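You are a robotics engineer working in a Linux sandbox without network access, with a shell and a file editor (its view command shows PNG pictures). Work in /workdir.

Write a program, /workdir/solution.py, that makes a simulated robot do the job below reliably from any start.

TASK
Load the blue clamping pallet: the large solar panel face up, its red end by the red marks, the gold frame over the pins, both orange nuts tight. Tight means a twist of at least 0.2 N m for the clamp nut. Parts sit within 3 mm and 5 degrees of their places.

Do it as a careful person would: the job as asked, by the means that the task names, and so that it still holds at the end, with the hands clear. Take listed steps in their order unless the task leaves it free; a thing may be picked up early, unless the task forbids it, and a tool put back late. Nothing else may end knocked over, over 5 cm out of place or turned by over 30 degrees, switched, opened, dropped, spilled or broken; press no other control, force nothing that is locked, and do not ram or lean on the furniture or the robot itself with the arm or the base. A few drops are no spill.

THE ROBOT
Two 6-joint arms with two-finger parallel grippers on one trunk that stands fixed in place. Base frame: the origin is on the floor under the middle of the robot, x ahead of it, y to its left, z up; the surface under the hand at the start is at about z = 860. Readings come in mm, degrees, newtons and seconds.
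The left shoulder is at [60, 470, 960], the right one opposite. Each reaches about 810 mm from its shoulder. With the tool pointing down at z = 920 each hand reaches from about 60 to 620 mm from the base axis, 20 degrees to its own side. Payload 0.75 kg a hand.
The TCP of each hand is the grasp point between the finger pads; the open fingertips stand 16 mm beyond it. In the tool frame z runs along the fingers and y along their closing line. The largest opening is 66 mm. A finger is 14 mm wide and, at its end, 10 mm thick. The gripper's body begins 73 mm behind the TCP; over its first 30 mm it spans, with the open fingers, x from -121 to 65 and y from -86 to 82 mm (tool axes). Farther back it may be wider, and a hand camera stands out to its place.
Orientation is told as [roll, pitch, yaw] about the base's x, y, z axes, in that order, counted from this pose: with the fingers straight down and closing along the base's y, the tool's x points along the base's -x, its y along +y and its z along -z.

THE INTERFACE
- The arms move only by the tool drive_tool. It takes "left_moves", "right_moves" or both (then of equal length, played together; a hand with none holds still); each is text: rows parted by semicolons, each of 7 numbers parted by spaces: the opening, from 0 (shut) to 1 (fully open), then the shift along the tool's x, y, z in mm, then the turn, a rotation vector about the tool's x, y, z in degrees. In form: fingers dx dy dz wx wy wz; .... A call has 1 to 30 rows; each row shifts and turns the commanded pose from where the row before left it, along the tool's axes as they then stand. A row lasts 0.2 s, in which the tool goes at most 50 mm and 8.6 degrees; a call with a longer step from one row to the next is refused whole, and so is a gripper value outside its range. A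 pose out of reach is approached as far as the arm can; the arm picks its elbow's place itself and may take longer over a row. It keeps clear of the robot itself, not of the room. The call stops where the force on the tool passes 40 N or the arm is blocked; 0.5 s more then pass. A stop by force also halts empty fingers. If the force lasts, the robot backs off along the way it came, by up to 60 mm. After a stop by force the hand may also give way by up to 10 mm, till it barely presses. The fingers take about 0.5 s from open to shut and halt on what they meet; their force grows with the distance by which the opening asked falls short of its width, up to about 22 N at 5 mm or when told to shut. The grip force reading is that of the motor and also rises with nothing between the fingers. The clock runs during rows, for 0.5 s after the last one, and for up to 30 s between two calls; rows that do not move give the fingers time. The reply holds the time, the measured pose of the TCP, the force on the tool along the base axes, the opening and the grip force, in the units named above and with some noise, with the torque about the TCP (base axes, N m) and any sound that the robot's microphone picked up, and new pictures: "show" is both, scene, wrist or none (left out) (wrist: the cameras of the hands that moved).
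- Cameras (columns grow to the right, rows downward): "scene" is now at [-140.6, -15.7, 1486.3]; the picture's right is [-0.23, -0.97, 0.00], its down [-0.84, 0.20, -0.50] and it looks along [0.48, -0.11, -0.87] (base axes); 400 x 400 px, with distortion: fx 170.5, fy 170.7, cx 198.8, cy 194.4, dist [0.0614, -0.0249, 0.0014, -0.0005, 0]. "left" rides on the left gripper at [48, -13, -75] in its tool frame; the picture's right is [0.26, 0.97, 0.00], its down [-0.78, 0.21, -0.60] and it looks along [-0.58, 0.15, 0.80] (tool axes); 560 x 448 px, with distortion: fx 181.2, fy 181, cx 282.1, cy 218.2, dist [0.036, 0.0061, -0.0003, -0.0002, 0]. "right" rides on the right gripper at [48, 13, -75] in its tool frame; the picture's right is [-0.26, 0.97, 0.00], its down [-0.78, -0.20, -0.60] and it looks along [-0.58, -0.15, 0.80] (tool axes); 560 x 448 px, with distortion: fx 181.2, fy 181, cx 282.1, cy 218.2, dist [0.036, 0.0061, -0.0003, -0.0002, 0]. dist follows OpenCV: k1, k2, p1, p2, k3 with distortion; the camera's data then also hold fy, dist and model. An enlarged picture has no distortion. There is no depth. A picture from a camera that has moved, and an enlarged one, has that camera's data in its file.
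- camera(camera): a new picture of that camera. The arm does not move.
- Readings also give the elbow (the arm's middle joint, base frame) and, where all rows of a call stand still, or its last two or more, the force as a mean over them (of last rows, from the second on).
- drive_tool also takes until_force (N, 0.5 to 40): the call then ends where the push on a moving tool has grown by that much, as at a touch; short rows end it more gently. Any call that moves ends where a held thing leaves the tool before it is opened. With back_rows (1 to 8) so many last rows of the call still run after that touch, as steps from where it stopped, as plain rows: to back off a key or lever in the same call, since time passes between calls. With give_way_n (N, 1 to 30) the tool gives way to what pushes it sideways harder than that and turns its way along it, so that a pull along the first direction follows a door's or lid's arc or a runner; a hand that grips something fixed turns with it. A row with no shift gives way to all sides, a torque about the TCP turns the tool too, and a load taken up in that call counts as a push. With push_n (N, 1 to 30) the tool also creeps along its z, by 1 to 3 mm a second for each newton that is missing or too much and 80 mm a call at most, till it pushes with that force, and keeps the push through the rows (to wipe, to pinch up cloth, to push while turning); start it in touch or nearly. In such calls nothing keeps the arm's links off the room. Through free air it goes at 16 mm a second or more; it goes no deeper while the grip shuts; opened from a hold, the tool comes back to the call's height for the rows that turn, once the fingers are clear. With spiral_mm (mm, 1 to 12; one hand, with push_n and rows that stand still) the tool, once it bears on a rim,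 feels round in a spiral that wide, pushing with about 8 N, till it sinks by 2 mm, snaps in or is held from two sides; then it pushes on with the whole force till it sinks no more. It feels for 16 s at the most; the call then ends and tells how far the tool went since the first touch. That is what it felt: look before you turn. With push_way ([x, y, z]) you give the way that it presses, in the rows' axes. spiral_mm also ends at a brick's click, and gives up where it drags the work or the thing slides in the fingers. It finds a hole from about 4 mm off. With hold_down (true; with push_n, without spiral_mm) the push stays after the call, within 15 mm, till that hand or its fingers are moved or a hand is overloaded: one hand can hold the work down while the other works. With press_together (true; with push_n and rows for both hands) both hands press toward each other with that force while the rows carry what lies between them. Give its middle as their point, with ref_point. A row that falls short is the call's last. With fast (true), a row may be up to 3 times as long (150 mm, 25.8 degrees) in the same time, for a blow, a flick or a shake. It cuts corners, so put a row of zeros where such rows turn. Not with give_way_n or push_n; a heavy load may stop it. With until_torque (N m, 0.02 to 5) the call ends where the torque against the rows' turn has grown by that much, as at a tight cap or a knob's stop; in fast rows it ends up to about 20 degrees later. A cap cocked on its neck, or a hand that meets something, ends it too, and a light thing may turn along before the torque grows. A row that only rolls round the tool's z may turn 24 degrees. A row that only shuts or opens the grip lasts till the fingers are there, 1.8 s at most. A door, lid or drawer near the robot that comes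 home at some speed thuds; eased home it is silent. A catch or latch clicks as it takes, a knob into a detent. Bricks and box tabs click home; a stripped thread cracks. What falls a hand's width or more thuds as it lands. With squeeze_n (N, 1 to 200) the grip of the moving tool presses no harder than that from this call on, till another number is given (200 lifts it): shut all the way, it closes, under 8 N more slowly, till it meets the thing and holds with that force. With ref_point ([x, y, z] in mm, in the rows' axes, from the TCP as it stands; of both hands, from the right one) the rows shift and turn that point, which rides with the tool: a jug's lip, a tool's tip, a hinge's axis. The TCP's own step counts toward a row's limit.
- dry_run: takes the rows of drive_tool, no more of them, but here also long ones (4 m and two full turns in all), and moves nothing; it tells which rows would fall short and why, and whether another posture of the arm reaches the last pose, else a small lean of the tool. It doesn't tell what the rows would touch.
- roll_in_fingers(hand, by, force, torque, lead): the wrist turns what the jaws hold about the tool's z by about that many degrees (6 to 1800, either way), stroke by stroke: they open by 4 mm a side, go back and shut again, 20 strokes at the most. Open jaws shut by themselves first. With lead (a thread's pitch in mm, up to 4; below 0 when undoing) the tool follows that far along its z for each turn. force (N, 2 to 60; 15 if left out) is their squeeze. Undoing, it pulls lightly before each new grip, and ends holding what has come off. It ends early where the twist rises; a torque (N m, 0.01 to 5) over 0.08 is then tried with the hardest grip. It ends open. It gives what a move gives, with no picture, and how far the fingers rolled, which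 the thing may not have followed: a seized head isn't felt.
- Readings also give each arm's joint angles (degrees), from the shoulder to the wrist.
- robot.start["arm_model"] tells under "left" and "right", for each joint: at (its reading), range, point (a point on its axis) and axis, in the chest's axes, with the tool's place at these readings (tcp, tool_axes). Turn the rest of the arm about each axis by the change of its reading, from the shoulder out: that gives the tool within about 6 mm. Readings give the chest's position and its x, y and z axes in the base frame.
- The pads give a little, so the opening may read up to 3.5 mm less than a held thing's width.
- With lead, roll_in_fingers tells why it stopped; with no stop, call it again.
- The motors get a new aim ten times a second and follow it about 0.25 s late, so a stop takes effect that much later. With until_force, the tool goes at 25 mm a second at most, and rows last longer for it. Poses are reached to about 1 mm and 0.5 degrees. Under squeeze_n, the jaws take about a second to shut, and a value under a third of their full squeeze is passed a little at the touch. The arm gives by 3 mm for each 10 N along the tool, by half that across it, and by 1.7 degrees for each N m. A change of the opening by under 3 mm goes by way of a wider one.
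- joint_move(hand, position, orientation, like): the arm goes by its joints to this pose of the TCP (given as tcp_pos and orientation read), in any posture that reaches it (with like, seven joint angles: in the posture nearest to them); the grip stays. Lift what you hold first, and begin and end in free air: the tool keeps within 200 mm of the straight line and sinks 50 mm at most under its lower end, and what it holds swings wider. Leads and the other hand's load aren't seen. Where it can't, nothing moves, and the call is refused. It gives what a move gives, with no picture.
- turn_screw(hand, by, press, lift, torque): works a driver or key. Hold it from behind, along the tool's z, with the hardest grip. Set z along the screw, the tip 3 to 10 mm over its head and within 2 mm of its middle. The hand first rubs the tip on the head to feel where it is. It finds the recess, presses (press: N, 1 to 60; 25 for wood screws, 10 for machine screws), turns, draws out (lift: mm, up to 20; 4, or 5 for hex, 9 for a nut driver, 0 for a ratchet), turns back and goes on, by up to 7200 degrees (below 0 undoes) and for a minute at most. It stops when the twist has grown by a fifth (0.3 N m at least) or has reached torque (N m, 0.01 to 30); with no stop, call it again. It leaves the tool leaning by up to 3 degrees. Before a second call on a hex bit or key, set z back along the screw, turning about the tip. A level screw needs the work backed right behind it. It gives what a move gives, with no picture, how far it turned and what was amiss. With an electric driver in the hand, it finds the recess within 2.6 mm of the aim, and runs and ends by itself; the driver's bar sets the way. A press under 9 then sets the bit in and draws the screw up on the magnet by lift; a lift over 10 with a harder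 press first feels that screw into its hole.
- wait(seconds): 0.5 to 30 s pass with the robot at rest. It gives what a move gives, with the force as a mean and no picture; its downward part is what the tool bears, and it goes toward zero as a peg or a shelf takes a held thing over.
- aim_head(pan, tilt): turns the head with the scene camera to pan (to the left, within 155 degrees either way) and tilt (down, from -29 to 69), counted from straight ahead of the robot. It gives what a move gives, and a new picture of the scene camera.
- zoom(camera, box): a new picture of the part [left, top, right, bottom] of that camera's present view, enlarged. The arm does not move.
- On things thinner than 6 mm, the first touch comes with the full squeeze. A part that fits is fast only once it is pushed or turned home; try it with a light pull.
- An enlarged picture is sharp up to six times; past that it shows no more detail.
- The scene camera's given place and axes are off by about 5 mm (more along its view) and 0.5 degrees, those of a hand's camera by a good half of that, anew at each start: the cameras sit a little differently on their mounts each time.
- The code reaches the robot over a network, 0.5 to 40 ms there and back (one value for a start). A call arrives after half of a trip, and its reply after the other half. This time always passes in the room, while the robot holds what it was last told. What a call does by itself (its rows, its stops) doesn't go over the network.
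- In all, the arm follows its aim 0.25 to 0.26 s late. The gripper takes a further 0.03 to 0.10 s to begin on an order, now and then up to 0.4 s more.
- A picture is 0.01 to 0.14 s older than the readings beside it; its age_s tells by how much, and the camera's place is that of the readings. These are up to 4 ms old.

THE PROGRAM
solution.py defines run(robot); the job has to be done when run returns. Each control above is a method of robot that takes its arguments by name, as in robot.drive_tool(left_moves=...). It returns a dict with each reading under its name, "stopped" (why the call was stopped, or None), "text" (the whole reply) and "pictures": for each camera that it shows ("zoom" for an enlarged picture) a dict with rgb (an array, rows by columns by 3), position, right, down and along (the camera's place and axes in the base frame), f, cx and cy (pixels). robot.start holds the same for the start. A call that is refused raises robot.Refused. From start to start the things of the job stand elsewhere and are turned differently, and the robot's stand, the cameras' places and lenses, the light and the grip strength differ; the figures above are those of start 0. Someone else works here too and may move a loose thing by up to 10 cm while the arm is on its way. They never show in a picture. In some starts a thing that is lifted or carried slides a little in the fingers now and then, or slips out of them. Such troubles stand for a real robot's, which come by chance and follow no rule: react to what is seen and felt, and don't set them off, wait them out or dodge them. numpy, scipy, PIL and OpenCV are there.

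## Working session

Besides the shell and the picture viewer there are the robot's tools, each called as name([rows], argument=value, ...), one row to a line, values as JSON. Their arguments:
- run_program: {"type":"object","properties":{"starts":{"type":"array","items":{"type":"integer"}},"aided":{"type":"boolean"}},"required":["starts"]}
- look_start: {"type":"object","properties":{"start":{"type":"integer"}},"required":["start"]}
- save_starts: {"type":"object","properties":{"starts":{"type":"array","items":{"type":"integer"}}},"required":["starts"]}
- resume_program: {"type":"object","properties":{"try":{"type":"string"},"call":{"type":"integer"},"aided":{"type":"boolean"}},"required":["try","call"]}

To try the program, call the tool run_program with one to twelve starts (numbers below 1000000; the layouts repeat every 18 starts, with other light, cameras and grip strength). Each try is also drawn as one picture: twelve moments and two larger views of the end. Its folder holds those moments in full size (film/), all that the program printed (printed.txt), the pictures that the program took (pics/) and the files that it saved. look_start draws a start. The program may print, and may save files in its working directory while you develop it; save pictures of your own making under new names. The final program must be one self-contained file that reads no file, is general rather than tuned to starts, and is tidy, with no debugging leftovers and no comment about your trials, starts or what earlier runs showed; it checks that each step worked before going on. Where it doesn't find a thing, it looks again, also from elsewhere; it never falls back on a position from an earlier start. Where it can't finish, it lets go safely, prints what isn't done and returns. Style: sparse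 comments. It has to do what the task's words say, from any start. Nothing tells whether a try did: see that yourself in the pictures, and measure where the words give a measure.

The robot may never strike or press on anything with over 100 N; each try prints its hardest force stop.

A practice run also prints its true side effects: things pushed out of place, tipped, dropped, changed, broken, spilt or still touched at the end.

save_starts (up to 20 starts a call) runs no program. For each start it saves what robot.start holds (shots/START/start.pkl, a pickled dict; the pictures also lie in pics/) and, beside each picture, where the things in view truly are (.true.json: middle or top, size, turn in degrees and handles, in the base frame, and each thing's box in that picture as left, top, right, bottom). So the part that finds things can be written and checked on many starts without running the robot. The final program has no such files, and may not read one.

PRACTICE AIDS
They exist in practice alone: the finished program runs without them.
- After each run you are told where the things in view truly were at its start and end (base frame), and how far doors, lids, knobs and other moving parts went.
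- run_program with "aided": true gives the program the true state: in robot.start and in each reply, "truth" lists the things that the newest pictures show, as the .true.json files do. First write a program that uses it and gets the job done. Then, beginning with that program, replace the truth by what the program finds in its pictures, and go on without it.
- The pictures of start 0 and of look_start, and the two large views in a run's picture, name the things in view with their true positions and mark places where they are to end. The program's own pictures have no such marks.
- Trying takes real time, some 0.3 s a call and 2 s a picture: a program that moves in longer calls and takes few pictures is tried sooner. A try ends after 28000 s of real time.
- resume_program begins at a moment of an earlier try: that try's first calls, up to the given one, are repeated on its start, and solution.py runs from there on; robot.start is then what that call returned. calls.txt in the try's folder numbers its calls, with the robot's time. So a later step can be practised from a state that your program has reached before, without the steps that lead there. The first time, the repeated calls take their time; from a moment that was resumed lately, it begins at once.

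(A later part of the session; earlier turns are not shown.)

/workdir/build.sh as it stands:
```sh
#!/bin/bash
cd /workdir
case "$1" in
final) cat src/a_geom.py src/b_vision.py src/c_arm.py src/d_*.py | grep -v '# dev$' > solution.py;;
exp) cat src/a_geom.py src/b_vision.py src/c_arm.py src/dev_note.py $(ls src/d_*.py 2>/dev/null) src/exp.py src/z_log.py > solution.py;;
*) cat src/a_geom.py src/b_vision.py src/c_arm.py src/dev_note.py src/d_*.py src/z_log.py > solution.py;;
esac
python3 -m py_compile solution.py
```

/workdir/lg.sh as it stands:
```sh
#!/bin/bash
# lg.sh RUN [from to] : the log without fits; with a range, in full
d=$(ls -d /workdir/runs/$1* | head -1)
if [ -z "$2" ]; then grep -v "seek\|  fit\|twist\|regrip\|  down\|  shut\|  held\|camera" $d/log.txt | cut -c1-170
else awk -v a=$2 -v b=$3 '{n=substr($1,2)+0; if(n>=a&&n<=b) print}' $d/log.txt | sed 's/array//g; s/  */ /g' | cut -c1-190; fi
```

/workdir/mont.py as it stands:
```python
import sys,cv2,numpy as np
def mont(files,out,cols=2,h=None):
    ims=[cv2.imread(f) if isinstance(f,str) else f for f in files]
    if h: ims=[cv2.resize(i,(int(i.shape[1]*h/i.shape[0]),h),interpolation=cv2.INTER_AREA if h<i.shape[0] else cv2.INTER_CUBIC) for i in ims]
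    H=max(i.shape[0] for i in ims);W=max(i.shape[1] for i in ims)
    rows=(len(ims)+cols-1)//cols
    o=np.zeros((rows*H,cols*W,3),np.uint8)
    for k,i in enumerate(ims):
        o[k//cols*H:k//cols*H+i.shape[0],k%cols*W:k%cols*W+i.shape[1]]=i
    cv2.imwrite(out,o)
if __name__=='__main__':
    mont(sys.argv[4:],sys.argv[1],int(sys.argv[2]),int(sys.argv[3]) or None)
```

```bash
cd /workdir && cat src/c_arm.py src/a_geom.py
```

```text
# ---------------------------------------------------------------- the arms

UPPER_ARM, FOREARM, HAND = np.hypot(60, 300), 300.0, 200.0
FLANGE = np.array([[0, 0, 1.0], [0, 1, 0], [-1, 0, 0]])
EASY_STRETCH, FULL_STRETCH = 578.0, 597.0
CLEAR, CLEAR_OF_CONTROLS = TABLE + 56, TABLE + 98


def shoulder(hand):
    return np.array([60.0, 470 * SIDE[hand], 960])


def forward(hand, q):
    upper = turn((0, 0, q[0])) @ turn((0, q[1], 0))
    fore = upper @ turn((0, q[2], 0))
    last = fore @ Rotation.from_euler("XYX", q[3:], degrees=True).as_matrix()
    return pose(shoulder(hand) + upper @ (60, 0, 300) + fore @ (FOREARM, 0, 0) + last @ (HAND, 0, 0), last @ FLANGE)


def wrist_place(hand, T):
    return T[..., :3, 3] - HAND * T[..., :3, 2] - shoulder(hand)


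def arm_slopes(wrist):
    """How steeply the upper arm and the forearm rise, in radians."""
    d = np.minimum(np.linalg.norm(wrist, axis=-1), UPPER_ARM + FOREARM - 3)
    rise = np.arctan2(wrist[..., 2], np.linalg.norm(wrist[..., :2], axis=-1))
    return (rise + np.arccos((UPPER_ARM ** 2 + d ** 2 - FOREARM ** 2) / (2 * UPPER_ARM * d)),
            rise - np.arccos((FOREARM ** 2 + d ** 2 - UPPER_ARM ** 2) / (2 * FOREARM * d)))


def joints_for(hand, T):
    x, y, _ = wrist_place(hand, T)
    upper, fore = arm_slopes(wrist_place(hand, T))
    swing, lift, pitch = np.degrees([np.arctan2(y, x), np.arctan2(300, 60) - upper, -fore])
    wrist = (turn((0, 0, swing)) @ turn((0, pitch, 0))).T @ T[:3, :3] @ FLANGE.T
    return np.r_[swing, lift, pitch - lift, Rotation.from_matrix(wrist).as_euler("XYX", degrees=True)]


def heading(hand, T):
    """The tool's yaw as (direction of the arm, twist of the wrist against it)."""
    wrist = wrist_place(hand, T)
    swing = np.degrees(np.arctan2(wrist[..., 1], wrist[..., 0]))
    yaw = np.degrees(np.arctan2(-T[..., 1, 0] - T[..., 0, 1], T[..., 1, 1] - T[..., 0, 0]))
    return swing, wrap(yaw - swing)


def overreach(hand, T):
    """How far tool poses lie beyond the arm's easy range; below zero within it. The wrist must stay bent."""
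    wrist, along = wrist_place(hand, T), T[..., :3, 2]
    out, stretch = unit(wrist[..., :2]), np.linalg.norm(wrist, axis=-1)
    forward_lean, side_lean = (out * along[..., :2]).sum(-1), out[..., 0] * along[..., 1] - out[..., 1] * along[..., 0]
    slope = arm_slopes(wrist)[1]
    bend = forward_lean * np.sin(slope) - along[..., 2] * np.cos(slope) + 0.8 * np.abs(side_lean)
    return np.max([stretch - EASY_STRETCH, 2 * (np.abs(heading(hand, T)[1]) - 160), -200 * (forward_lean + 0.42), 200 * (0.3 - bend)], 0)


def within_reach(hand, T):
    wrist = wrist_place(hand, T)
    over = excess(np.linalg.norm(wrist[:2]), np.sqrt(FULL_STRETCH ** 2 - wrist[2] ** 2))
    return shifted(T, np.r_[-over * unit(wrist[:2]), 0])


def softness(hand, q):
    """How far each joint's command must lead it: against gravity, and either way against friction."""
    reach = np.linalg.norm(carry(forward(hand, q), (0, 0, -30))[:2] - shoulder(hand)[:2])
    return np.array([0, -0.003 * reach, -0.3, 0, 0, 0]), np.array([0.12, 0.0018 * reach, 0.35, 0.12, 0.2, 0.12])


def upright(x, y, z, yaw):
    return pose((x, y, z), turn((0, 0, yaw)) @ DOWN)


def raised(T, by):
    return shifted(T, (0, 0, by))


class Arm:
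    """One arm. `at` is where the tool really is; `aim` is the commanded pose, in the motors' own reckoning."""

    def __init__(self, robot, hand):
        self.robot, self.hand = robot, hand
        self.offsets = np.zeros(6)
        self.doubt = np.diag(np.square([0.3, 1.0, 1.0, 2.0, 2.0, 3.0]))
        self.mount = nominal_mount(hand)
        self.opening = 1.0
        self.held = self.held_at = None
        self.parked = False
        self.controls = np.inf
        self.trim = np.zeros(6)
        self.idle_torques = [0.05] * 3
        self.reset(robot.start[hand + "_tcp_pos"], 0)

    def reset(self, position, yaw):
        """Go by the joints to an upright pose in the usual posture; the commanded pose is then known."""
        like = self.robot.start[self.hand + "_joint angles"]
        self.read(self.robot.joint_move(hand=self.hand, position=list(position), orientation=[0, 0, yaw], like=like))
        self.aim = upright(*position, yaw)

    def read(self, reply):
        s = -SIDE[self.hand]
        self.joints = np.array(reply[self.hand + "_joint angles"])[[0, 1, 3, 4, 5, 6]] * (s, 1, 1, s, 1, s) - (0, 0, 90, 0, 0, 0)
        self.at = forward(self.hand, self.joints + self.offsets)
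        self.width = reply[self.hand + "_width"]
        self.force = np.array(reply[self.hand + "_ft_force"])
        self.torque = reply[self.hand + "_wrist_torque"][2]
        self.reply = reply

    def sighting(self, T):
        """Where a thing that is now seen at T lies, as a function of the joint offsets."""
        joints, seen = self.joints, inv(self.at) @ T
        return lambda offsets: forward(self.hand, joints + offsets) @ seen

    def correct(self, miss, noise):
        """Change the joint offsets so that miss(offsets) comes nearer to zero, unless it is too large to believe."""
        now = miss(self.offsets)
        slope = np.stack([(miss(self.offsets + 0.01 * e) - now) / 0.01 for e in np.eye(6)], 1)
        self.doubt += np.eye(6) * 0.03 ** 2
        trust = np.linalg.inv(slope @ self.doubt @ slope.T + np.diag(np.square(noise)))
        if now @ trust @ now < 60:
            gain = self.doubt @ slope.T @ trust
            self.offsets = self.offsets - gain @ now
            self.doubt = self.doubt - gain @ slope @ self.doubt
            self.read(self.reply)

    def level(self, T):
        """Correct the joint offsets by a thing seen at T that lies flat on the table."""
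        lies = self.sighting(T)
        self.correct(lambda offsets: np.r_[lies(offsets)[2, 3] - TABLE, np.degrees(lies(offsets)[:2, 2])], (0.6, 0.4, 0.4))
        return lies(self.offsets)

    def send(self, aims, **options):
        """Command these poses one after the other."""
        self.parked = False
        for k in range(0, len(aims), 30):
            rows = []
            for aim in aims[k:k + 30]:
                rows.append(" ".join("%.3f" % v for v in (self.opening, *untwist(inv(self.aim) @ aim))))
                self.aim = aim
            self.read(self.robot.drive_tool(**{self.hand + "_moves": ";".join(rows)}, **options))
            if self.reply["stopped"]:
                note("stopped", self.hand, self.reply["stopped"], self.at[:3, 3], self.force)  # dev
                self.aim = forward(self.hand, self.joints)
                raise Trouble("the %s arm was stopped: %s" % (self.hand, self.reply["stopped"]))
            if np.linalg.norm(forward(self.hand, self.joints)[:3, 3] - self.aim[:3, 3]) > 65:
                raise Trouble("the %s arm does not follow" % self.hand)

    def go(self, aims, step=40):
        self.send([aim for start, end in zip([self.aim, *aims], aims) for aim in self.way(start, end, step, 8.4)])

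    def way(self, start, end, step, angle):
        spin = sum(heading(self.hand, end)) - sum(heading(self.hand, start))
        lean = rotvec((turn((0, 0, spin)) @ start[:3, :3]).T @ end[:3, :3])
        shift = end[:3, 3] - start[:3, 3]
        n = int(max(np.linalg.norm(shift) / step, (abs(spin) + np.linalg.norm(lean)) / angle)) + 1
        return [within_reach(self.hand, pose(start[:3, 3] + shift * t, turn((0, 0, spin * t)) @ start[:3, :3] @ turn(lean * t)))
                for t in np.arange(1, n + 1) / n]

    def joints_at(self, T):
        return joints_for(self.hand, within_reach(self.hand, T)) - self.offsets

    def aim_for(self, q, motion):
        """The command that brings the joints to q when they get there by this motion."""
        sag, play = softness(self.hand, q)
        return forward(self.hand, q + sag + self.trim + play * np.clip(wrap(motion) / 0.15, -1, 1))

    def move(self, *stops, step=25):
        path = [T for start, end in zip([self.at, *stops], stops) for T in self.way(start, end, step, min(7.0, step / 2))]
        joints = np.array([self.joints, *map(self.joints_at, path)])
        self.trim = np.zeros(6)
        self.go([self.aim_for(q, motion) for q, motion in zip(joints[1:], np.diff(joints, axis=0))])

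    def above(self, T, level=None):
        """The pose, raised till the fingers and what they hold are over this level, or clear of all that stands there."""
        points = corners((-7, 7, -43, 43, TIP, TIP))
        if self.held:
            points = np.vstack([points, carry(self.held_at, self.held.shape.corners)])
        points = carry(T, points)
        level = level or (CLEAR_OF_CONTROLS if points[:, 0].max() > self.controls else CLEAR)
        return raised(T, excess(level, points[:, 2].min()))

    def rise(self):
        self.move(self.above(self.at), step=12)

    def hover(self, T):
        self.move(self.above(self.at), self.above(T), step=15 if self.held else 25)

    def nudge(self, target, free=False):
        """A short move that also makes up for what the last one fell short; in free air that is a lasting error."""
        sag, play = softness(self.hand, self.joints)
        aimed = joints_for(self.hand, self.aim)
        lead = wrap(aimed - self.joints) - sag
        self.trim = np.clip(self.trim, lead - play, lead + play)
        if free:
            self.aim, self.trim = forward(self.hand, aimed - self.trim), np.zeros(6)
        q = self.joints_at(target)
        self.go([self.aim_for(q, q - self.joints)], 10)

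    def settle(self, target, within):
        """Come to rest this near a target close by."""
        for _ in range(8):
            if (np.abs(self.lack(target)[:3]) < within).all():
                break
            self.nudge(target)
        self.nudge(self.at)

    def lack(self, target):
        return np.r_[target[:3, 3] - self.at[:3, 3], rotvec(target[:3, :3] @ self.at[:3, :3].T)]

    def lower(self, target, above=0.0, feel=0.0):
        """Come down in steps to `above` the target, keeping over it. Tells whether something was touched,
        which is expected only in the last `feel` mm."""
        friction, centring = 4.0, 0 if feel else 4
        for _ in range(45):
            lack = self.lack(target)
            height, aside = -lack[2] - above, np.linalg.norm(lack[:2])
            note("   low", lack, self.force, self.trim) if LOUD else 0  # dev
            if self.force[2] > friction + (4.5 if height < feel else 12):
                return True
            drop = float(np.clip(height / 3, 1.3, 9)) * (0.4 if aside > 1 + height / 5 else 1)
            if height < 0.6:
                if aside < 2.5 or not centring:
                    return False
                drop, centring = 0.0, centring - 1
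            before = self.at[2, 3]
            self.nudge(raised(target, above + height - drop), (height > feel or not feel) and self.force[2] < friction + 2)
            if before - self.at[2, 3] > 0.7 * drop:
                friction = np.clip(self.force[2], friction, friction + 1)
        return True

    def bear(self, depth=0.0):
        """Let the tool float where it is, or bear down by a command so many mm deeper."""
        self.trim = np.zeros(6)
        self.go([raised(self.aim_for(self.joints, np.zeros(6)), -depth)], 10)

    def roll(self, by, sink=0.0):
        n = int(abs(by) / 21) + 1
        self.send([self.aim @ flat(0, 0, sink * k / n, by * k / n) for k in range(1, n + 1)])

    def fingers(self, width):
        self.opening = float(np.clip(width / OPENING, 0, 1))
        self.go([self.aim] * 3)

    def holds(self, part):
        return -4.5 < self.width - part.width < 2.5

    def park(self):
        if not self.parked:
            self.opening, position, yaw = 1.0, (300, 440 * SIDE[self.hand], 1080), -20 * SIDE[self.hand]
            try:
                self.move(raised(self.at, excess(TABLE + 110, self.at[2, 3])), upright(*position, yaw))
            except Trouble:
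                self.reset(position, yaw)
            self.parked = True

    def view(self, points=None):
        """The hand camera's picture with the fingers masked; with points, enlarged round them."""
        if points is None:
            pic = self.robot.camera(camera=self.hand)["pictures"][self.hand]
        else:
            whole = self.robot.start["pictures"][self.hand]
            box = box_round(whole, project(whole, carry(inv(self.at @ self.mount), points)), 3.5)
            pic = self.robot.zoom(camera=self.hand, box=box)["pictures"]["zoom"]
        fingers = [carry(self.at, finger_points(hull, side, self.width)) for side in (1, -1) for hull in FINGER_HULLS]
        view = View(pic, self.at @ self.mount).without(fingers)
        VIEWS.append(dict(pic=pic, at=view.at, tool=self.at, hidden=view.hidden, w=self.width, h=self.hand, fits=[]))  # dev
        return view

    def find_camera(self):
        """Where the camera sits on the hand, from its picture of the open fingertips. Tells how well they showed."""
        pic = self.robot.zoom(camera=self.hand, box=[170, 120, 390, 295])["pictures"]["zoom"]
        view, tips = View(pic, nominal_mount(self.hand)), FingerTips(self.width)
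        fit = max((Fit([view], tips, pose((x, y, 0)), (4, 4, 4, 0.2, 0.2, 0.2), (25, 12, 6, 3, 3))
                   for x in (-8, -4, 0, 4, 8) for y in (-5, 0, 5)), key=lambda f: f.count)
        note("camera", self.hand, (inv(fit.T) @ view.at)[:3, 3], fit.share)  # dev
        return fit.share, inv(fit.T) @ view.at


def box_round(pic, uv, most):
    size = np.array(pic["rgb"].shape[1::-1])
    low, high = np.clip(uv.min(0), 0, size), np.clip(uv.max(0), 0, size)
    span = size * np.clip(((high - low + 12) / size).max(), 1 / most, 1)
    corner = np.clip((low + high - span) / 2, 0, size - span)
    return [int(round(v)) for v in (*corner, *(corner + span))]
"""Load the clamping pallet: solar panel, clamp frame, two nuts."""
import contextlib
import copy
import functools
import itertools

import cv2
import numpy as np
from scipy.spatial.transform import Rotation

TABLE = 860.0
TIP = 16.0
OPENING = 66.0
SIDE = {"left": 1, "right": -1}
DOWN = np.diag([-1.0, 1.0, -1.0])


class Trouble(Exception):
    pass


# ---------------------------------------------------------------- geometry

def turn(vec):
    return Rotation.from_rotvec(vec, degrees=True).as_matrix()


def rotvec(R):
    return Rotation.from_matrix(R[:3, :3]).as_rotvec(degrees=True)


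def pose(p=(0, 0, 0), R=None):
    T = np.eye(4)
    T[:3, 3] = p
    if R is not None:
        T[:3, :3] = R
    return T


def flat(x, y, z, yaw=0.0):
    return pose((x, y, z), turn((0, 0, yaw)))


def flats(places):
    """Poses on the table from an array of (x, y, yaw)."""
    T = np.tile(flat(0, 0, TABLE), places.shape[:-1] + (1, 1))
    cos, sin = np.cos(np.radians(places[..., 2])), np.sin(np.radians(places[..., 2]))
    T[..., 0, 0], T[..., 0, 1], T[..., 1, 0], T[..., 1, 1], T[..., :2, 3] = cos, -sin, sin, cos, places[..., :2]
    return T


def place_of(T):
    return np.r_[T[:2, 3], yaw_of(T)]


def twist(v):
    return pose(v[:3], turn(v[3:]))


def untwist(T):
    return np.r_[T[:3, 3], rotvec(T)]


def inv(T):
    return pose(-T[:3, :3].T @ T[:3, 3], T[:3, :3].T)


def carry(T, points):
    return np.asarray(points, float) @ T[:3, :3].T + T[:3, 3]


def carry_all(poses, points):
    return points @ np.swapaxes(poses[..., :3, :3], -1, -2) + poses[..., None, :3, 3]


def shifted(T, by):
    return pose(T[:3, 3] + by, T[:3, :3])


def yaw_of(T):
    return np.degrees(np.arctan2(T[1, 0], T[0, 0]))


def tilt_of(T):
    return np.degrees(np.arccos(np.clip(T[2, 2], -1, 1)))


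def wrap(angle):
    return (angle + 180) % 360 - 180


def excess(value, limit):
    return np.maximum(value - limit, 0)


def unit(v):
    return v / np.maximum(np.linalg.norm(v, axis=-1, keepdims=True), 1e-9)


def corners(box):
    return np.array(list(itertools.product(box[0:2], box[2:4], box[4:6])), float)
```

```bash
cd /workdir && cat src/b_vision.py; cat ed.py dv.py tmp/p90.py
```

```text
# ---------------------------------------------------------------- shapes of the parts

BLUE, CELLS, RED, GOLD, ORANGE, COPPER, DARK, GREY, OTHER, UNSURE = range(10)
# For each colour, a mix of red, green, blue and redness that rises where that colour begins.
TONES = np.array([(-1, 0, 1, 0), (-1, 0, 1, 0), (1, -1, 0, 0), (0.5, 0.5, -1, 0), (0, 0, 0, 200), (0, 1, -1, 0), *[(-0.3, -0.4, -0.3, 0)] * 2])


class Shape:
    """Coloured boxes (x0, x1, y0, y1, z0, z1, colour), with z = 0 at the part's underside."""

    def __init__(self, boxes, colours):
        self.boxes = np.array(boxes, float)
        self.colours = colours
        self.solids = [corners(b) for b in self.boxes]
        self.corners = np.vstack(self.solids)
        points, ways = [], []
        for box in self.boxes[self.boxes[:, 6] != UNSURE]:
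            c = corners(box)
            for a, b in itertools.combinations(c, 2):
                length = np.linalg.norm(b - a)
                if np.count_nonzero(b - a) == 1 and length > 4:
                    steps = np.linspace(1.2, length - 1.2, int(length / 1.5))
                    points += [a + (b - a) * s / length for s in steps]
                    ways += [(b - a) / length] * len(steps)
        self.points, self.ways = np.array(points), np.array(ways)

    def face_along(self, eye, rays):
        """The colour that each ray meets first; plus a half on a side wall."""
        rays = np.where(np.abs(rays) < 1e-9, 1e-9, rays)[:, None]
        eye = np.atleast_2d(eye)[:, None]
        a, b = (self.boxes[:, 0:6:2] - eye) / rays, (self.boxes[:, 1:6:2] - eye) / rays
        slabs = np.minimum(a, b)
        enter = np.where(slabs.max(2) > np.maximum(a, b).min(2), np.inf, slabs.max(2))
        first = enter.argmin(1)
        wall = slabs[np.arange(len(first)), first].argmax(1) < 2
        return np.where(np.isfinite(enter.min(1)), self.boxes[first, 6] + 0.5 * wall, OTHER)

    def outline(self, eye):
        """Edge points of the top faces seen from the eye, each with its direction into a known colour, and that colour."""
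        rays = self.points - eye
        across = unit(np.cross(unit(rays), self.ways))
        seen = [self.face_along(eye, rays + across * s) for s in (-1.0, -0.004, 0.004, 1.0)]
        keep = (seen[0] == seen[1]) & (seen[2] == seen[3]) & (seen[1] != seen[2])
        colour = np.where((seen[1] == GOLD) | (seen[2] == GOLD), GOLD, np.minimum(seen[1], seen[2]))
        keep &= (np.maximum(seen[1], seen[2]) < UNSURE) & np.isin(colour, self.colours)
        inward = np.where((seen[1] == colour)[:, None], -across, across)
        return self.points[keep], self.ways[keep], inward[keep], colour[keep].astype(int)

    def plan(self, points):
        eyes = np.c_[points, np.full(len(points), 100.0)]
        return self.face_along(eyes, np.tile([0, 0, -1.0], (len(points), 1))).astype(int)


class Disc:
    """An upright knurled cylinder with a bore."""

    colours = (ORANGE,)

    def __init__(self, radius, foot, height):
        self.radius, self.foot, self.height = radius, foot, height
        self.boxes = np.array([(-radius, radius, -radius, radius, 0, height, ORANGE)])
        a = np.radians(np.arange(0, 360, 2.5))
        self.ring = np.c_[np.cos(a), np.sin(a), 0 * a]
        self.corners = np.vstack([self.ring[::9] * radius + (0, 0, z) for z in (0, height)])
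        self.solids = [self.corners]

    def outline(self, eye):
        near = self.ring @ eye > self.radius
        points = self.ring * self.radius + np.outer(np.where(near, self.foot, self.height), (0, 0, 1))
        ways = np.cross((0, 0, 1), self.ring)
        across = unit(np.cross(points - eye, ways))
        inward = across * np.sign((across * ((0, 0, self.height / 2) - points)).sum(1))[:, None]
        return points, ways, inward, np.full(len(points), ORANGE)

    def plan(self, points):
        return np.where(np.linalg.norm(points, axis=1) < self.radius + 1, ORANGE, OTHER)


def mirrored(box, x=True, y=True):
    return [(*sorted((box[0] * i, box[1] * i)), *sorted((box[2] * j, box[3] * j)), *box[4:])
            for i in ((1, -1) if x else (1,)) for j in ((1, -1) if y else (1,))]


STUD_X, STUD_TOP, PAD_TOP, FRAME_TOP = 61.4, 36.0, 18.0, 29.0
KEY = (48.2, 18.0)
PALLET_BOXES = (
    [(-77.85, 77.85, -42.3, 42.3, 0, 10, BLUE), (-33.95, 33.95, -16.95, 16.95, 10, 18, OTHER), (44.5, 52, 14, 22, 10, 28, UNSURE)]
    + mirrored((-52.4, -29.9, 30.95, 40.8, 10, 10.1, RED), x=False)
    + mirrored((40.9, 44.1, -29, 29, 10, 19, OTHER), y=False) + mirrored((26.1, 44.1, 25.9, 29, 10, 19, OTHER))
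    + mirrored((40.4, 44.6, -29.5, 29.5, 18, 21, UNSURE), y=False) + mirrored((25.6, 44.6, 25.4, 29.5, 18, 21, UNSURE))
    + mirrored((53, 70, -8.5, 8.5, 10, 21, UNSURE), y=False) + mirrored((57.5, 65.5, -4, 4, 20, 37, UNSURE), y=False))
NUT_COVER = mirrored((48, 75, -13.5, 13.5, 29, 48, UNSURE), y=False)
FRAME_BOXES = mirrored((39.67, 73.85, -27.8, 27.8, 0, 8, GOLD), y=False) + mirrored((-39.67, 39.67, 20.17, 27.8, 0, 8, GOLD), x=False)
SEATED_FRAME = [(*box[:4], 21, 29, GOLD) for box in FRAME_BOXES] + [(-40, 40, -25, 25, 18, 21, OTHER)]
PALLET = Shape(PALLET_BOXES, (BLUE, RED))
PALLET_WITH_FRAME = Shape(PALLET_BOXES + SEATED_FRAME + NUT_COVER, (GOLD, BLUE, RED))
FRAME = Shape(FRAME_BOXES, (GOLD,))
PANEL = Shape([(-39.9, 39.9, -24.9, 24.9, 0, 3, OTHER), (-31.2, 31.2, -22.15, 22.15, 3, 3.01, CELLS), (-39.9, -32.3, -24.9, 24.9, 3, 3.01, RED)]
              + mirrored((33.75, 38.65, -9.1, 9.1, 3, 3.02, COPPER), y=False), (CELLS, RED, COPPER))
RIBS = mirrored((-70, 70, 22, 28, 4, 14, UNSURE), x=False)
BOARD = Shape([(-74.8, 74.8, -49.8, 49.8, 0, 4, GREY)], (GREY,))
NUT = Disc(12.75, 4.0, 14.0)

# One finger, from its tip: along the tool's x, outward from its inner face, along the tool's z.
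FINGER_TIP = np.array([(8.3, 0, 0), (-1.9, 0, 0), (8.3, 1.4, 0), (-10.9, 2.5, -30), (14.4, 2.5, -30), (14.4, 14.5, -30)])
FINGER_HULLS = [np.vstack([FINGER_TIP, [(-17, 4, -47), (18, 4, -44), (18, 20, -44), (-17, 20, -47)]]),
                np.array([(x, y, z) for y in (3, 23) for x, z in ((18, -41), (25, -45), (29, -52), (26, -64), (-22, -64), (-17, -45))]),
                corners((-22, 24, 3, 24, -80, -62))]


def pallet_with_panel(x, y):
    return Shape([*PALLET_BOXES, *(PANEL.boxes + (x, x, y, y, PAD_TOP, PAD_TOP, 0))], (BLUE, CELLS, RED))


# ---------------------------------------------------------------- pictures

def camera_pose(pic):
    axes = np.c_[pic["right"], pic["down"], pic["along"]]
    return pose(pic["position"], Rotation.from_matrix(axes).as_matrix())


class View:
    """A picture with its colour masks; `at` is the camera's pose in the frame that things are sought in."""

    def __init__(self, pic, at):
        self.pic, self.at = pic, at
        self.rgb = pic["rgb"].astype(np.float32)
        few = self.rgb[::4, ::4].reshape(-1, 3)
        grey = few[(few.max(1) < 1.45 * few.min(1)) & (few.max(1) < 245) & (few.min(1) > 50)]
        if len(grey) > 200:
            self.rgb /= np.median(grey / grey.mean(1, keepdims=True), 0)
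        r, g, b = np.log(cv2.GaussianBlur(self.rgb, (0, 0), 0.7) + 12).transpose(2, 0, 1)
        u, v = r - g, g - b
        light = self.rgb.max(2) / np.percentile(few.max(1), 90)
        slot = np.ones((int(np.clip(7 * pic["f"] / abs(at[2, 3] - TABLE), 1, 25)) | 1,) * 2, np.uint8)
        drab = np.uint8((light > 0.08) & (light < 0.6) & (np.abs(u) < 0.17) & (np.abs(v) < 0.17))
        self.masks = {BLUE: (u + v < -0.42) & (v < -0.1), CELLS: (u + v < -0.16) & (v < -0.1) & (u > 1.05 * v),
                      RED: (u > 0.4) & (v < 0.3 * u), GOLD: (u < 0.36) & (v > 0.3) & (u < 0.6 * v), ORANGE: (u > 0.3) & (v > 0.38 * u),
                      COPPER: (u < 0.45) & (u + v > 0.28) & (v > 0.16), DARK: light < 0.4,
                      GREY: cv2.morphologyEx(drab, cv2.MORPH_OPEN, slot)}
        self.layers = np.dstack([self.rgb, np.clip(u, 0.1, 0.5)])
        self.hidden = np.zeros(light.shape, np.uint8)

    def project(self, points):
        return project(self.pic, carry(inv(self.at), points))

    def without(self, solids):
        """The same view with these convex solids masked."""
        view = copy.copy(self)
        view.hidden = self.hidden.copy()
        for points in solids:
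            hull = cv2.convexHull(np.round(np.clip(self.project(points), -5000, 5000)).astype(np.int32))
            cv2.fillConvexPoly(view.hidden, hull, 1)
            cv2.polylines(view.hidden, [hull], True, 1, 2 * int(1.5 + self.pic["f"] / 200))
        return view

    def sample(self, image, uv, outside=0.0):
        uv = uv.astype(np.float32)
        return cv2.remap(np.asarray(image, np.float32), uv[..., 0], uv[..., 1], cv2.INTER_LINEAR,
                         borderMode=cv2.BORDER_CONSTANT, borderValue=outside)

    def colour_at(self, points):
        uv = self.project(points)[None]
        seen = self.sample(self.hidden, uv, 1.0)[0] == 0
        return self.sample(self.rgb, uv)[0][seen]

    def edges(self, uv, inward, colours, reach):
        """How far along `inward` the colour begins, to a fraction of a pixel; nan where no edge shows."""
        steps = np.arange(-reach - 3, reach + 3.1, 0.5)
        line = uv[:, None] + inward[:, None] * steps[:, None]
        tone = np.einsum("nkc,nc->nk", self.sample(self.layers, line), TONES[colours])
        tone[self.sample(self.hidden, line, 1.0) > 0] = np.nan
        rise = np.nan_to_num(tone[:, 9:-3] - tone[:, 3:-9] + 0 * (tone[:, 12:] + tone[:, :-12]))
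        least = np.zeros(len(uv))
        for colour in set(colours):
            own = colours == colour
            shows = self.sample(self.masks[colour], line[own]) > 0.5
            rise[own] *= shows[:, 10:-2] & ~(shows[:, :-12] & (colour == ORANGE))
            least[own] = max(15.0, 0.4 * np.percentile(rise[own].max(1), 70))
        peak = (rise * (1 - 0.4 * np.abs(steps[6:-6]) / reach)).argmax(1)
        rows = np.arange(len(uv))[:, None]
        near = peak[:, None] + np.arange(1, 11)
        slope = np.nan_to_num(tone[rows, near + 1] - tone[rows, near])
        slope = np.maximum(slope - 0.25 * slope.max(1, keepdims=True), 0)
        offset = (slope * (steps[near] + 0.25)).sum(1) / (slope.sum(1) + 1e-9)
        return np.where(rise[rows[:, 0], peak] > least, offset, np.nan)


def project(pic, points):
    xy = points[..., :2] / np.maximum(points[..., 2:], 1.0)
    if pic.get("dist") is not None:
        r2 = np.minimum((xy ** 2).sum(-1, keepdims=True), 4.0)
        xy = xy * (1 + pic["dist"][0] * r2 + pic["dist"][1] * r2 ** 2)
    return xy * (pic["f"], pic.get("fy", pic["f"])) + (pic["cx"], pic["cy"])


def match_edges(view, shape, T, reach):
    points, ways, inward, colours = shape.outline(carry(inv(T), view.at[:3, 3]))
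    uv = view.project(carry(T, points))
    normal = unit(view.project(carry(T, points + 0.2 * ways)) - uv)[:, ::-1] * (1, -1)
    normal *= np.sign(((view.project(carry(T, points + 0.2 * inward)) - uv) * normal).sum(1))[:, None]
    seen = view.sample(view.hidden, uv[:, None] + normal[:, None] * [[-3], [3]], 1.0).max(1) == 0
    if not seen.any():
        return points[seen], uv[seen], normal[seen], np.zeros(0)
    points, uv, normal = points[seen], uv[seen], normal[seen]
    offset = view.edges(uv, normal, colours[seen], reach)
    return points, uv + normal * offset[:, None], normal, offset


class Fit:
    """The pose of a shape whose outline lies best on the pictures' edges."""

    def __init__(self, views, shape, guess, doubt=(15, 15, 15, 6, 6, 8), reaches=(20, 12, 6, 3, 3)):
        T, stiffness = guess, np.diag(1 / np.square(doubt, dtype=float))
        self.T, self.count, self.share, self.spread = guess, 0, 0.0, np.array(doubt, float)
        for reach in reaches:
            matches = [(view, *match_edges(view, shape, T, reach)[:3]) for view in views]

            def misses(at):
                return np.concatenate([((v.project(carry(at, p)) - uv) * n).sum(1) for v, p, uv, n in matches])

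            if np.isfinite(misses(T)).sum() < 12:
                return
            for width in (1.0, 0.6, 0.35, 0.25):
                miss = misses(T)
                found = np.isfinite(miss)
                slope = np.stack([(misses(T @ twist(0.01 * e)) - miss)[found] / 0.01 for e in np.eye(6)], 1)
                weight = 1 / (1 + (miss[found] / max(0.6, reach * width * 0.6)) ** 2) ** 2 / max(2.0, reach ** 2 / 4)
                normal = slope.T @ (slope * weight[:, None]) + stiffness
                pull = slope.T @ (weight * miss[found]) + stiffness @ untwist(inv(guess) @ T)
                T = T @ twist(-np.linalg.solve(normal, pull))
        good = np.abs(np.nan_to_num(misses(T), nan=99.0)) < max(1.2, views[0].pic["f"] / 250)
        self.T, self.count, self.share = T, int(good.sum()), float(good.mean())
        self.spread = np.sqrt(np.diag(np.linalg.inv(normal)))


def search(views, shape, area, level, yaws=range(0, 360, 5), count=1, cell=2.0):
    """Best places (score, pose) of a shape lying at `level` within area (x0, x1, y0, y1), by its colours."""
    half = int((np.linalg.norm(shape.corners[:, :2], axis=1).max() + 10) / cell)
    xs, ys = (np.arange(area[k] - half * cell, area[k + 1] + half * cell + 1, cell) for k in (0, 2))
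    grid = np.stack(np.meshgrid(*[np.arange(-half, half + 1) * cell] * 2, indexing="ij"), -1)
    plan = shape.plan(grid.reshape(-1, 2)).reshape(grid.shape[:2])
    best = np.full((len(xs) - 2 * half, len(ys) - 2 * half), -9.0)
    best_yaw = np.zeros_like(best)
    layers = []
    for colour, weight in zip(shape.colours, np.array([1.0, 0.4, 0.15]) / sum([1.0, 0.4, 0.15][:len(shape.colours)])):
        top = level + shape.boxes[shape.boxes[:, 6] == colour, 5].max()
        uvs = [view.project(np.stack(np.meshgrid(xs, ys, [top], indexing="ij"), -1)[:, :, 0]) for view in views]
        clear = [1 - view.sample(view.hidden, uv, 1.0) for view, uv in zip(views, uvs)]
        has = sum(c * view.sample(view.masks[colour], uv) for c, view, uv in zip(clear, views, uvs)) / np.maximum(sum(clear), 1)
        body = (plan == colour).astype(np.float32)
        alike = (plan == UNSURE) | (np.maximum(plan, colour) <= CELLS)
        rim = cv2.dilate(body, np.ones((9, 9))) * (1 - cv2.dilate(body, np.ones((3, 3)))) * ~alike
        body, rim = body * weight / body.sum(), rim * weight / min(body.sum(), 1.4 * rim.sum())
        layers += [(has, 1.3 * body - rim), (np.minimum(sum(clear), 1), -0.3 * body)]
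    for yaw in yaws:
        spin = cv2.getRotationMatrix2D((half, half), float(yaw), 1.0)
        score = sum(cv2.matchTemplate(np.float32(image), cv2.warpAffine(np.float32(kernel), spin, kernel.shape), cv2.TM_CCORR)
                    for image, kernel in layers)
        best_yaw[score > best] = yaw
        best = np.maximum(best, score)
    places = []
    for _ in range(count):
        i, j = np.unravel_index(best.argmax(), best.shape)
        places.append((best[i, j], flat(xs[i + half], ys[j + half], level, best_yaw[i, j])))
        gap = int(max(shape.corners[:, 1].max(), 20) / cell)
        best[max(0, i - gap):i + gap + 1, max(0, j - gap):j + gap + 1] = -9
    return places


def finger_points(points, side, width):
    return (points + (0, width / 2, TIP - 0.8)) * (1, side, 1)


class FingerTips:
    """The outlines of both fingertips as the hand's own camera sees them, in the tool frame."""

    def __init__(self, width):
        rows = []
        for side in (1, -1):
            c = finger_points(FINGER_TIP, side, width)
            for a, b, first, last, n in ((0, 1, 0.15, 0.85, 24), (1, 3, 0.05, 0.8, 30), (2, 5, 0.05, 0.8, 30)):
                rows += [(c[a] + (c[b] - c[a]) * s, unit(c[b] - c[a]), c.mean(0)) for s in np.linspace(first, last, n)]
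        self.points, self.ways, self.middles = np.array(rows).transpose(1, 0, 2)

    def outline(self, eye):
        across = unit(np.cross(self.points - eye, self.ways))
        inward = across * np.sign((across * (self.middles - self.points)).sum(1))[:, None]
        return self.points, self.ways, inward, np.full(len(inward), DARK)


def nominal_mount(hand):
    along = unit(np.array([-0.5772, 0.1535 * SIDE[hand], 0.802]))
    right = unit(np.cross(along, (0, 0, 1)))
    return pose((48, -12.75 * SIDE[hand], -75), np.c_[right, np.cross(along, right), along])

def sub(f,a,b):
    f={'g':'src/a_geom.py','v':'src/b_vision.py','a':'src/c_arm.py','s':'src/d_1_scene.py','p':'src/d_2_plan.py','j':'src/d_3_job.py'}.get(f,f)
    s=open(f).read(); assert s.count(a)==1,(f,s.count(a),a[:80]); open(f,'w').write(s.replace(a,b))
def between(f,a,b,new):
    f={'g':'src/a_geom.py','v':'src/b_vision.py','a':'src/c_arm.py','s':'src/d_1_scene.py','p':'src/d_2_plan.py','j':'src/d_3_job.py'}.get(f,f)
    s=open(f).read(); assert s.count(a)==1,(f,s.count(a),a); i=s.index(a); j=s.index(b,i+len(a)) if b else len(s)
    open(f,'w').write(s[:i]+new+s[j:])
import pickle,json,sys,time,glob
for _f in ['a_geom','b_vision','c_arm','dev_note']+sorted(f.split('/')[-1][:-3] for f in glob.glob('/workdir/src/d_*.py')):
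    exec(compile(open(f'/workdir/src/{_f}.py').read(),_f,'exec'))
from mont import mont
def draw(view,items,scale=1):
    im=np.clip(view.rgb[...,::-1],0,255).astype(np.uint8).copy()
    im[view.hidden>0]=(im[view.hidden>0]*.8+np.array([40,0,40])).astype(np.uint8)
    if scale!=1: im=cv2.resize(im,None,fx=scale,fy=scale,interpolation=cv2.INTER_CUBIC)
    for shape,T,*hid in items:
        v=copy.copy(view)
        if hid: v.hidden=hid[0]
        p,uv,n,off=match_edges(v,shape,T,3)
        for q,o in zip(view.project(carry(T,p)),off):
            cv2.circle(im,tuple(int(round(v)) for v in (q+.5)*scale-.5),1,(0,255,0) if abs(o)<1.2 else (0,255,255) if np.isfinite(o) else (0,0,255),-1)
    return im
def rundir(run):
    g=glob.glob(f'/workdir/runs/{run}') or sorted(glob.glob(f'/workdir/runs/{run}*'));return g[0]
def views(run):
    out=[]
    for d in pickle.load(open(rundir(run)+'/views.pkl','rb')):
        v=View(d['pic'],d['at']);v.hidden=d['hidden'];v.d=d;out.append(v)
    return out
def calls(run): return pickle.load(open(rundir(run)+'/calls.pkl','rb'))
def up(im): return im[::-1,::-1].copy()
def oneview(run,k):
    d=pickle.load(open(rundir(run)+'/views.pkl','rb'))[k];v=View(d['pic'],d['at']);v.hidden=d['hidden'];v.d=d;return v
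exec(open('/workdir/dv.py').read())
def note(*a): print(*a)
np.set_printoptions(precision=1,suppress=True,linewidth=200)
b=Bench(None);p=Planner(b);b.front=239.
b.pallet.T=flat(354.9,-76,860,6.7);b.frame.T=flat(424.8,53,860,-7.6);b.nuts[0].T=flat(455,145,860);b.nuts[1].T=flat(438,196,860);b.board.T=flat(333.6,-258,860,86.75)
v=oneview('045_start90',24);b.panel.T=v.d['fits'][-1][1];print(b.panel.T)
b.right=-259-75-22
print('taking',p.taking(b.panel).min(1),p.taking(b.pallet).min(1))
g,c=p.free_places(b.panel,True,False);print(len(g),g[:20])
start=place_of(b.panel.T)
print([ (o.name,room(b.panel.half,b.panel.T[None],o.footprint())) for o in b.loose(b.panel)])
print(p.gap(b.panel,start),p.gap(b.panel,start,b.pallet))
for goal in [(454,-161,3),(454,-171,3),(454,-151,3),(444,-161,3),(284,-151,3)]:
    goal=np.array(goal,float);print(goal,p.gap(b.panel,goal),[float(p.gap(b.panel,start+(goal-start)*t,b.pallet).round()) for t in np.arange(1,10)/10])
print(start)
print(p.best_slide(b.panel))
```

```bash
cd /workdir && ./build.sh && ./lg.sh 046_start115 | head -60; echo; ./lg.sh 046_start113 | head -70
```

```text
#10 front 233.0
#10   FLIP frame
#16 USE right [ 0.01 -0.31  0.64 -0.44 -1.96 -1.06] [0.31 0.44 0.67 0.19 0.35 0.49] [328.95 -24.87  -0.07 -77.37  -0.34  -0.02]
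#20 TAKE panel right 156 [ 0.    0.   -3.05 -7.    0.    0.  ]
#22 TROUBLE the panel needs another grip
#30   FLIP frame
#33 USE right [ 0.01 -0.3   0.71 -0.42 -1.99 -1.07] [0.31 0.44 0.67 0.16 0.32 0.48] [328.34 -26.07   0.4  -77.56  -0.03   0.04]
#37 TAKE panel right 206 [ 8.    0.   -3.05 -7.    0.    0.  ]
#39 TROUBLE the panel needs another grip
#47   FLIP frame
#50 USE right [ 0.01 -0.33  0.68 -0.39 -2.   -1.1 ] [0.32 0.44 0.66 0.15 0.3  0.48] [328.86 -26.15  -0.   -77.56  -0.05   0.05]
#54 TAKE panel right 231 [  8.     0.    -3.05  -0.    10.99 179.66]
#56 TROUBLE the panel needs another grip
#64   FLIP frame
#67 USE right [ 0.01 -0.32  0.69 -0.37 -1.99 -1.11] [0.32 0.44 0.66 0.14 0.29 0.48] [327.88 -25.43   0.21 -77.43  -0.02  -0.01]
#71 TAKE panel right 181 [  0.     0.    -3.05  -0.    10.99 179.66]
#73 TROUBLE the panel needs another grip
#81   FLIP frame
#84 USE right [ 0.01 -0.34  0.68 -0.37 -1.99 -1.11] [0.32 0.44 0.66 0.14 0.28 0.48] [327.99 -26.27   0.16 -77.54   0.01   0.02]
#88 TAKE panel right 182 [  0.   0.   0.   0.   0. 180.]
#114   stands 0.0
#114 DROP panel [ -4.93  12.23 -12.45]
#115 stopped right stopped in row 13 (right hand): the held thing left the tool; the commanded pose is now the measured one [388.96 -89.75 924.73] [8.  9.8 0. ]
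#115 TROUBLE the right arm was stopped: stopped in row 13 (right hand): the held thing left the tool; the commanded pose is now the measured one
#123   FLIP frame
#126 USE right [ 0.01 -0.34  0.7  -0.36 -2.01 -1.11] [0.33 0.45 0.66 0.13 0.27 0.48] [328.47 -25.44   0.17 -77.5    0.06   0.04]
#130 TAKE panel right 209 [ 8.    0.   -5.62 13.    0.    0.  ]
#140 TROUBLE the panel is not where it was
#148   FLIP frame
#151 USE right [ 0.01 -0.38  0.72 -0.35 -2.01 -1.11] [0.33 0.44 0.66 0.13 0.27 0.48] [329.12 -24.83  -0.22 -77.64   0.    -0.18]
#155 TAKE panel right 182 [  0.   0.   0.   0.   0. 180.]
#172 TROUBLE the fingers did not get down beside the panel
#180   FLIP frame
#183 USE right [ 0.01 -0.41  0.73 -0.35 -2.02 -1.12] [0.34 0.44 0.66 0.13 0.27 0.49] [328.19 -26.     0.05 -77.7   -0.     0.04]
#187 TAKE panel right 157 [0. 0. 0. 0. 0. 0.]
#201 TROUBLE the fingers did not get down beside the panel
#209   FLIP frame
#212 USE right [ 0.01 -0.38  0.75 -0.35 -2.01 -1.11] [0.34 0.44 0.66 0.13 0.26 0.49] [327.85 -25.73   0.41 -77.45   0.04  -0.05]
#216 TAKE panel right 132 [ -8.   0.   0.   0.   0. 180.]
#243   stands 0.0
#245   off [ 2.66 -0.3  35.85 -0.26 -0.37  0.05] [ -7.6 -13.8  -2.6]
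#254   off [ 0.57 -0.78 13.13 -0.53 -0.18  0.  ] [ -5.7 -11.1  -0.6]
#257   off [ 0.77  0.71  6.63 -0.1  -0.04  0.03] [3.  4.1 2.7]
#260   off [ 0.43 -0.5   0.85  0.    0.04  0.05] [ 5.1  8.4 11.7]
#264   SEATED panel [ 0.06 -0.23  1.07  0.08  0.04  0.  ]
#271 USE left [ 0.   -0.18  0.1  -0.15 -0.01 -1.2 ] [0.31 0.45 0.75 0.19 0.39 0.49] [323.89 -25.85  -0.28 -76.86   0.19   0.38]
#271 TAKE frame left 14 [  0.     0.     2.72   0.   -10.     0.  ]
#300 DROP frame [ 6.52 20.72 -6.75]
#302 TROUBLE the frame dropped
#313 USE right [ 0.01 -0.38  0.75 -0.35 -2.01 -1.11] [0.34 0.44 0.66 0.13 0.27 0.49] [326.22 -25.3   -3.78 -77.37   6.06   0.25]
#315   FLIP frame
#316 PLAN frame [1184.36     inf     inf]
#316 SLIDE frame left 15 [378.71 -23.   -78.09] [ 39.29 115.13   0.  ]
#320 USE left [ 0.   -0.3   0.46 -0.31 -0.11 -0.99] [0.32 0.42 0.68 0.15 0.31 0.48] [322.3  -23.24   0.11 -77.01  -0.12  -0.35]
#331    slide [370.83 -18.48 887.11] [ 10.8 -17.7   0.7]
#332    slide [369.9  -15.15 885.94] [  9.7 -17.8   1.8]
#333    slide [371.08 -10.68 886.26] [  9.4 -18.1   1.3]
#334    slide [374.06  -4.34 881.6 ] [ 10.7 -16.9  -1.2]
#335    slide [375.43  -1.02 881.21] [  9.7 -17.3  -0.4]
#336    slide [377.2    2.88 882.19] [ 10.7 -17.1  -1.1]

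#10 front 221.0
#10   FLIP frame
#16 USE right [ 0.    0.09 -0.34 -0.82 -0.81 -1.05] [0.31 0.46 0.77 0.19 0.4  0.51] [ 338.18   38.73    0.06 -114.02    0.19    0.05]
#20 TAKE panel right 188 [   0.      0.     -1.83  -15.61   10.91 -178.38]
#34 TROUBLE the fingers did not get down beside the panel
#42   FLIP frame
#45 USE right [ 0.    0.1  -0.34 -0.83 -0.82 -1.04] [0.31 0.46 0.77 0.16 0.38 0.51] [ 338.33   37.72    0.28 -114.05    0.01    0.02]
#49 TAKE panel right 42 [-27.     0.     2.39  31.26  -0.   177.27]
#71   stands 0.0
#71 DROP panel [28.83 52.59 -8.59]
#73 TROUBLE the panel dropped
#81   FLIP frame
#84 USE right [ 0.    0.05 -0.39 -0.84 -0.81 -1.04] [0.32 0.46 0.77 0.15 0.37 0.51] [ 338.51   37.82   -0.48 -114.12    0.08    0.04]
#87 PLAN panel [1107.58     inf   25.11]
#87 SHIFT pallet left 0 [ 338.51   37.82 -114.12] [ 346.    107.79 -189.12]
#94 USE left [-0.01  0.25  0.04  2.55 -1.2   0.23] [0.31 0.44 0.66 0.19 0.35 0.52] [ 341.85   43.2     0.26 -112.96    0.29   -0.21]
#94 TAKE pallet left 0 [-35.   0.  12.   0.   0.   0.]
#118 TAKE panel left 167 [  0.     0.     2.39   0.   -20.     0.  ]
#156   stands 0.0
#158   off [ 0.44 -0.79 30.96 -0.72 -0.08  0.13] [ 12.1 -11.9  -0.3]
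#169   off [-0.41 -0.31 15.22  0.16 -0.09  0.28] [-2.2  2.7  1.3]
#173   off [-0.02 -0.2   6.46  0.28 -0.23 -0.2 ] [ 5.4 -6.1  2.6]
#177   off [ 0.19 -0.51  0.63  0.07  0.02 -0.1 ] [-2.6  4.  10.2]
#181   SEATED panel [-0.34 -0.34  0.84 -0.21 -0.13 -0.55]
#181 TAKE frame left 19 [  0.    0.    1.5   0.    0.  180. ]
#202 DROP frame [-54.77  34.35  32.87]
#204 TROUBLE the frame dropped
#215 USE left [-0.01 -0.21  0.58  2.24 -1.2   0.43] [0.32 0.31 0.46 0.13 0.23 0.5 ] [345.08 109.01   0.19 171.34  -0.19  -0.6 ]
#218 TAKE frame left 21 [  0.     0.     3.89  31.26  -0.   177.27]
#220 TROUBLE the frame needs another grip
#231 USE left [-0.01 -0.25  0.67  2.17 -1.29  0.47] [0.33 0.31 0.44 0.13 0.22 0.5 ] [344.86 108.51   0.26 171.4   -0.16  -0.46]
#234 TAKE frame left 21 [  0.     0.     3.89  31.26  -0.   177.27]
#236 TROUBLE the frame needs another grip
#247 USE left [-0.01 -0.28  0.77  2.15 -1.37  0.48] [0.33 0.31 0.43 0.13 0.21 0.5 ] [345.56 110.16   0.09 171.63   0.18  -0.3 ]
#250 TAKE frame left 21 [  0.     0.     3.89  31.26  -0.   177.27]
#252 TROUBLE the frame needs another grip
#263 USE left [-0.01 -0.32  0.8   2.11 -1.43  0.5 ] [0.33 0.31 0.43 0.13 0.21 0.51] [344.43 108.98   0.26 171.41  -0.14  -0.36]
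#266 TAKE frame left 21 [  0.     0.     3.89  31.26  -0.   177.27]
#268 TROUBLE the frame needs another grip
#279 USE left [-0.01 -0.34  0.83  2.07 -1.48  0.51] [0.34 0.31 0.42 0.12 0.2  0.51] [343.99 108.19   0.18 171.32  -0.09  -0.27]
#282 TAKE frame left 21 [  0.     0.     3.89  31.26  -0.   177.27]
#284 TROUBLE the frame needs another grip
#295 USE left [-0.01 -0.32  0.88  2.06 -1.51  0.51] [0.34 0.31 0.42 0.12 0.2  0.51] [344.08 108.11   0.34 171.32  -0.05  -0.21]
#298 TAKE frame left 21 [  0.     0.     3.89  31.26  -0.   177.27]
#300 TROUBLE the frame needs another grip
#311 USE left [-0.01 -0.31  0.92  2.03 -1.54  0.52] [0.35 0.31 0.42 0.12 0.19 0.51] [344.05 108.92   0.54 171.35  -0.12  -0.27]
#314 TAKE frame left 21 [  0.     0.     3.89  31.26  -0.   177.27]
#316 TROUBLE the frame needs another grip
#327 USE left [-0.01 -0.34  0.91  2.   -1.56  0.52] [0.35 0.31 0.42 0.12 0.19 0.52] [344.24 108.06   0.13 171.32  -0.13  -0.2 ]
#330 TAKE frame left 21 [  0.     0.     3.89  31.26  -0.   177.27]
#332 TROUBLE the frame needs another grip
#343 USE left [-0.01 -0.33  0.93  1.98 -1.58  0.53] [0.35 0.31 0.42 0.12 0.19 0.52] [344.29 108.13   0.45 171.34  -0.15  -0.23]
#346 TAKE frame left 21 [  0.     0.     3.89  31.26  -0.   177.27]
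#348 TROUBLE the frame needs another grip
Not done: frame, nut, nut. Last trouble: the frame needs another grip.
```

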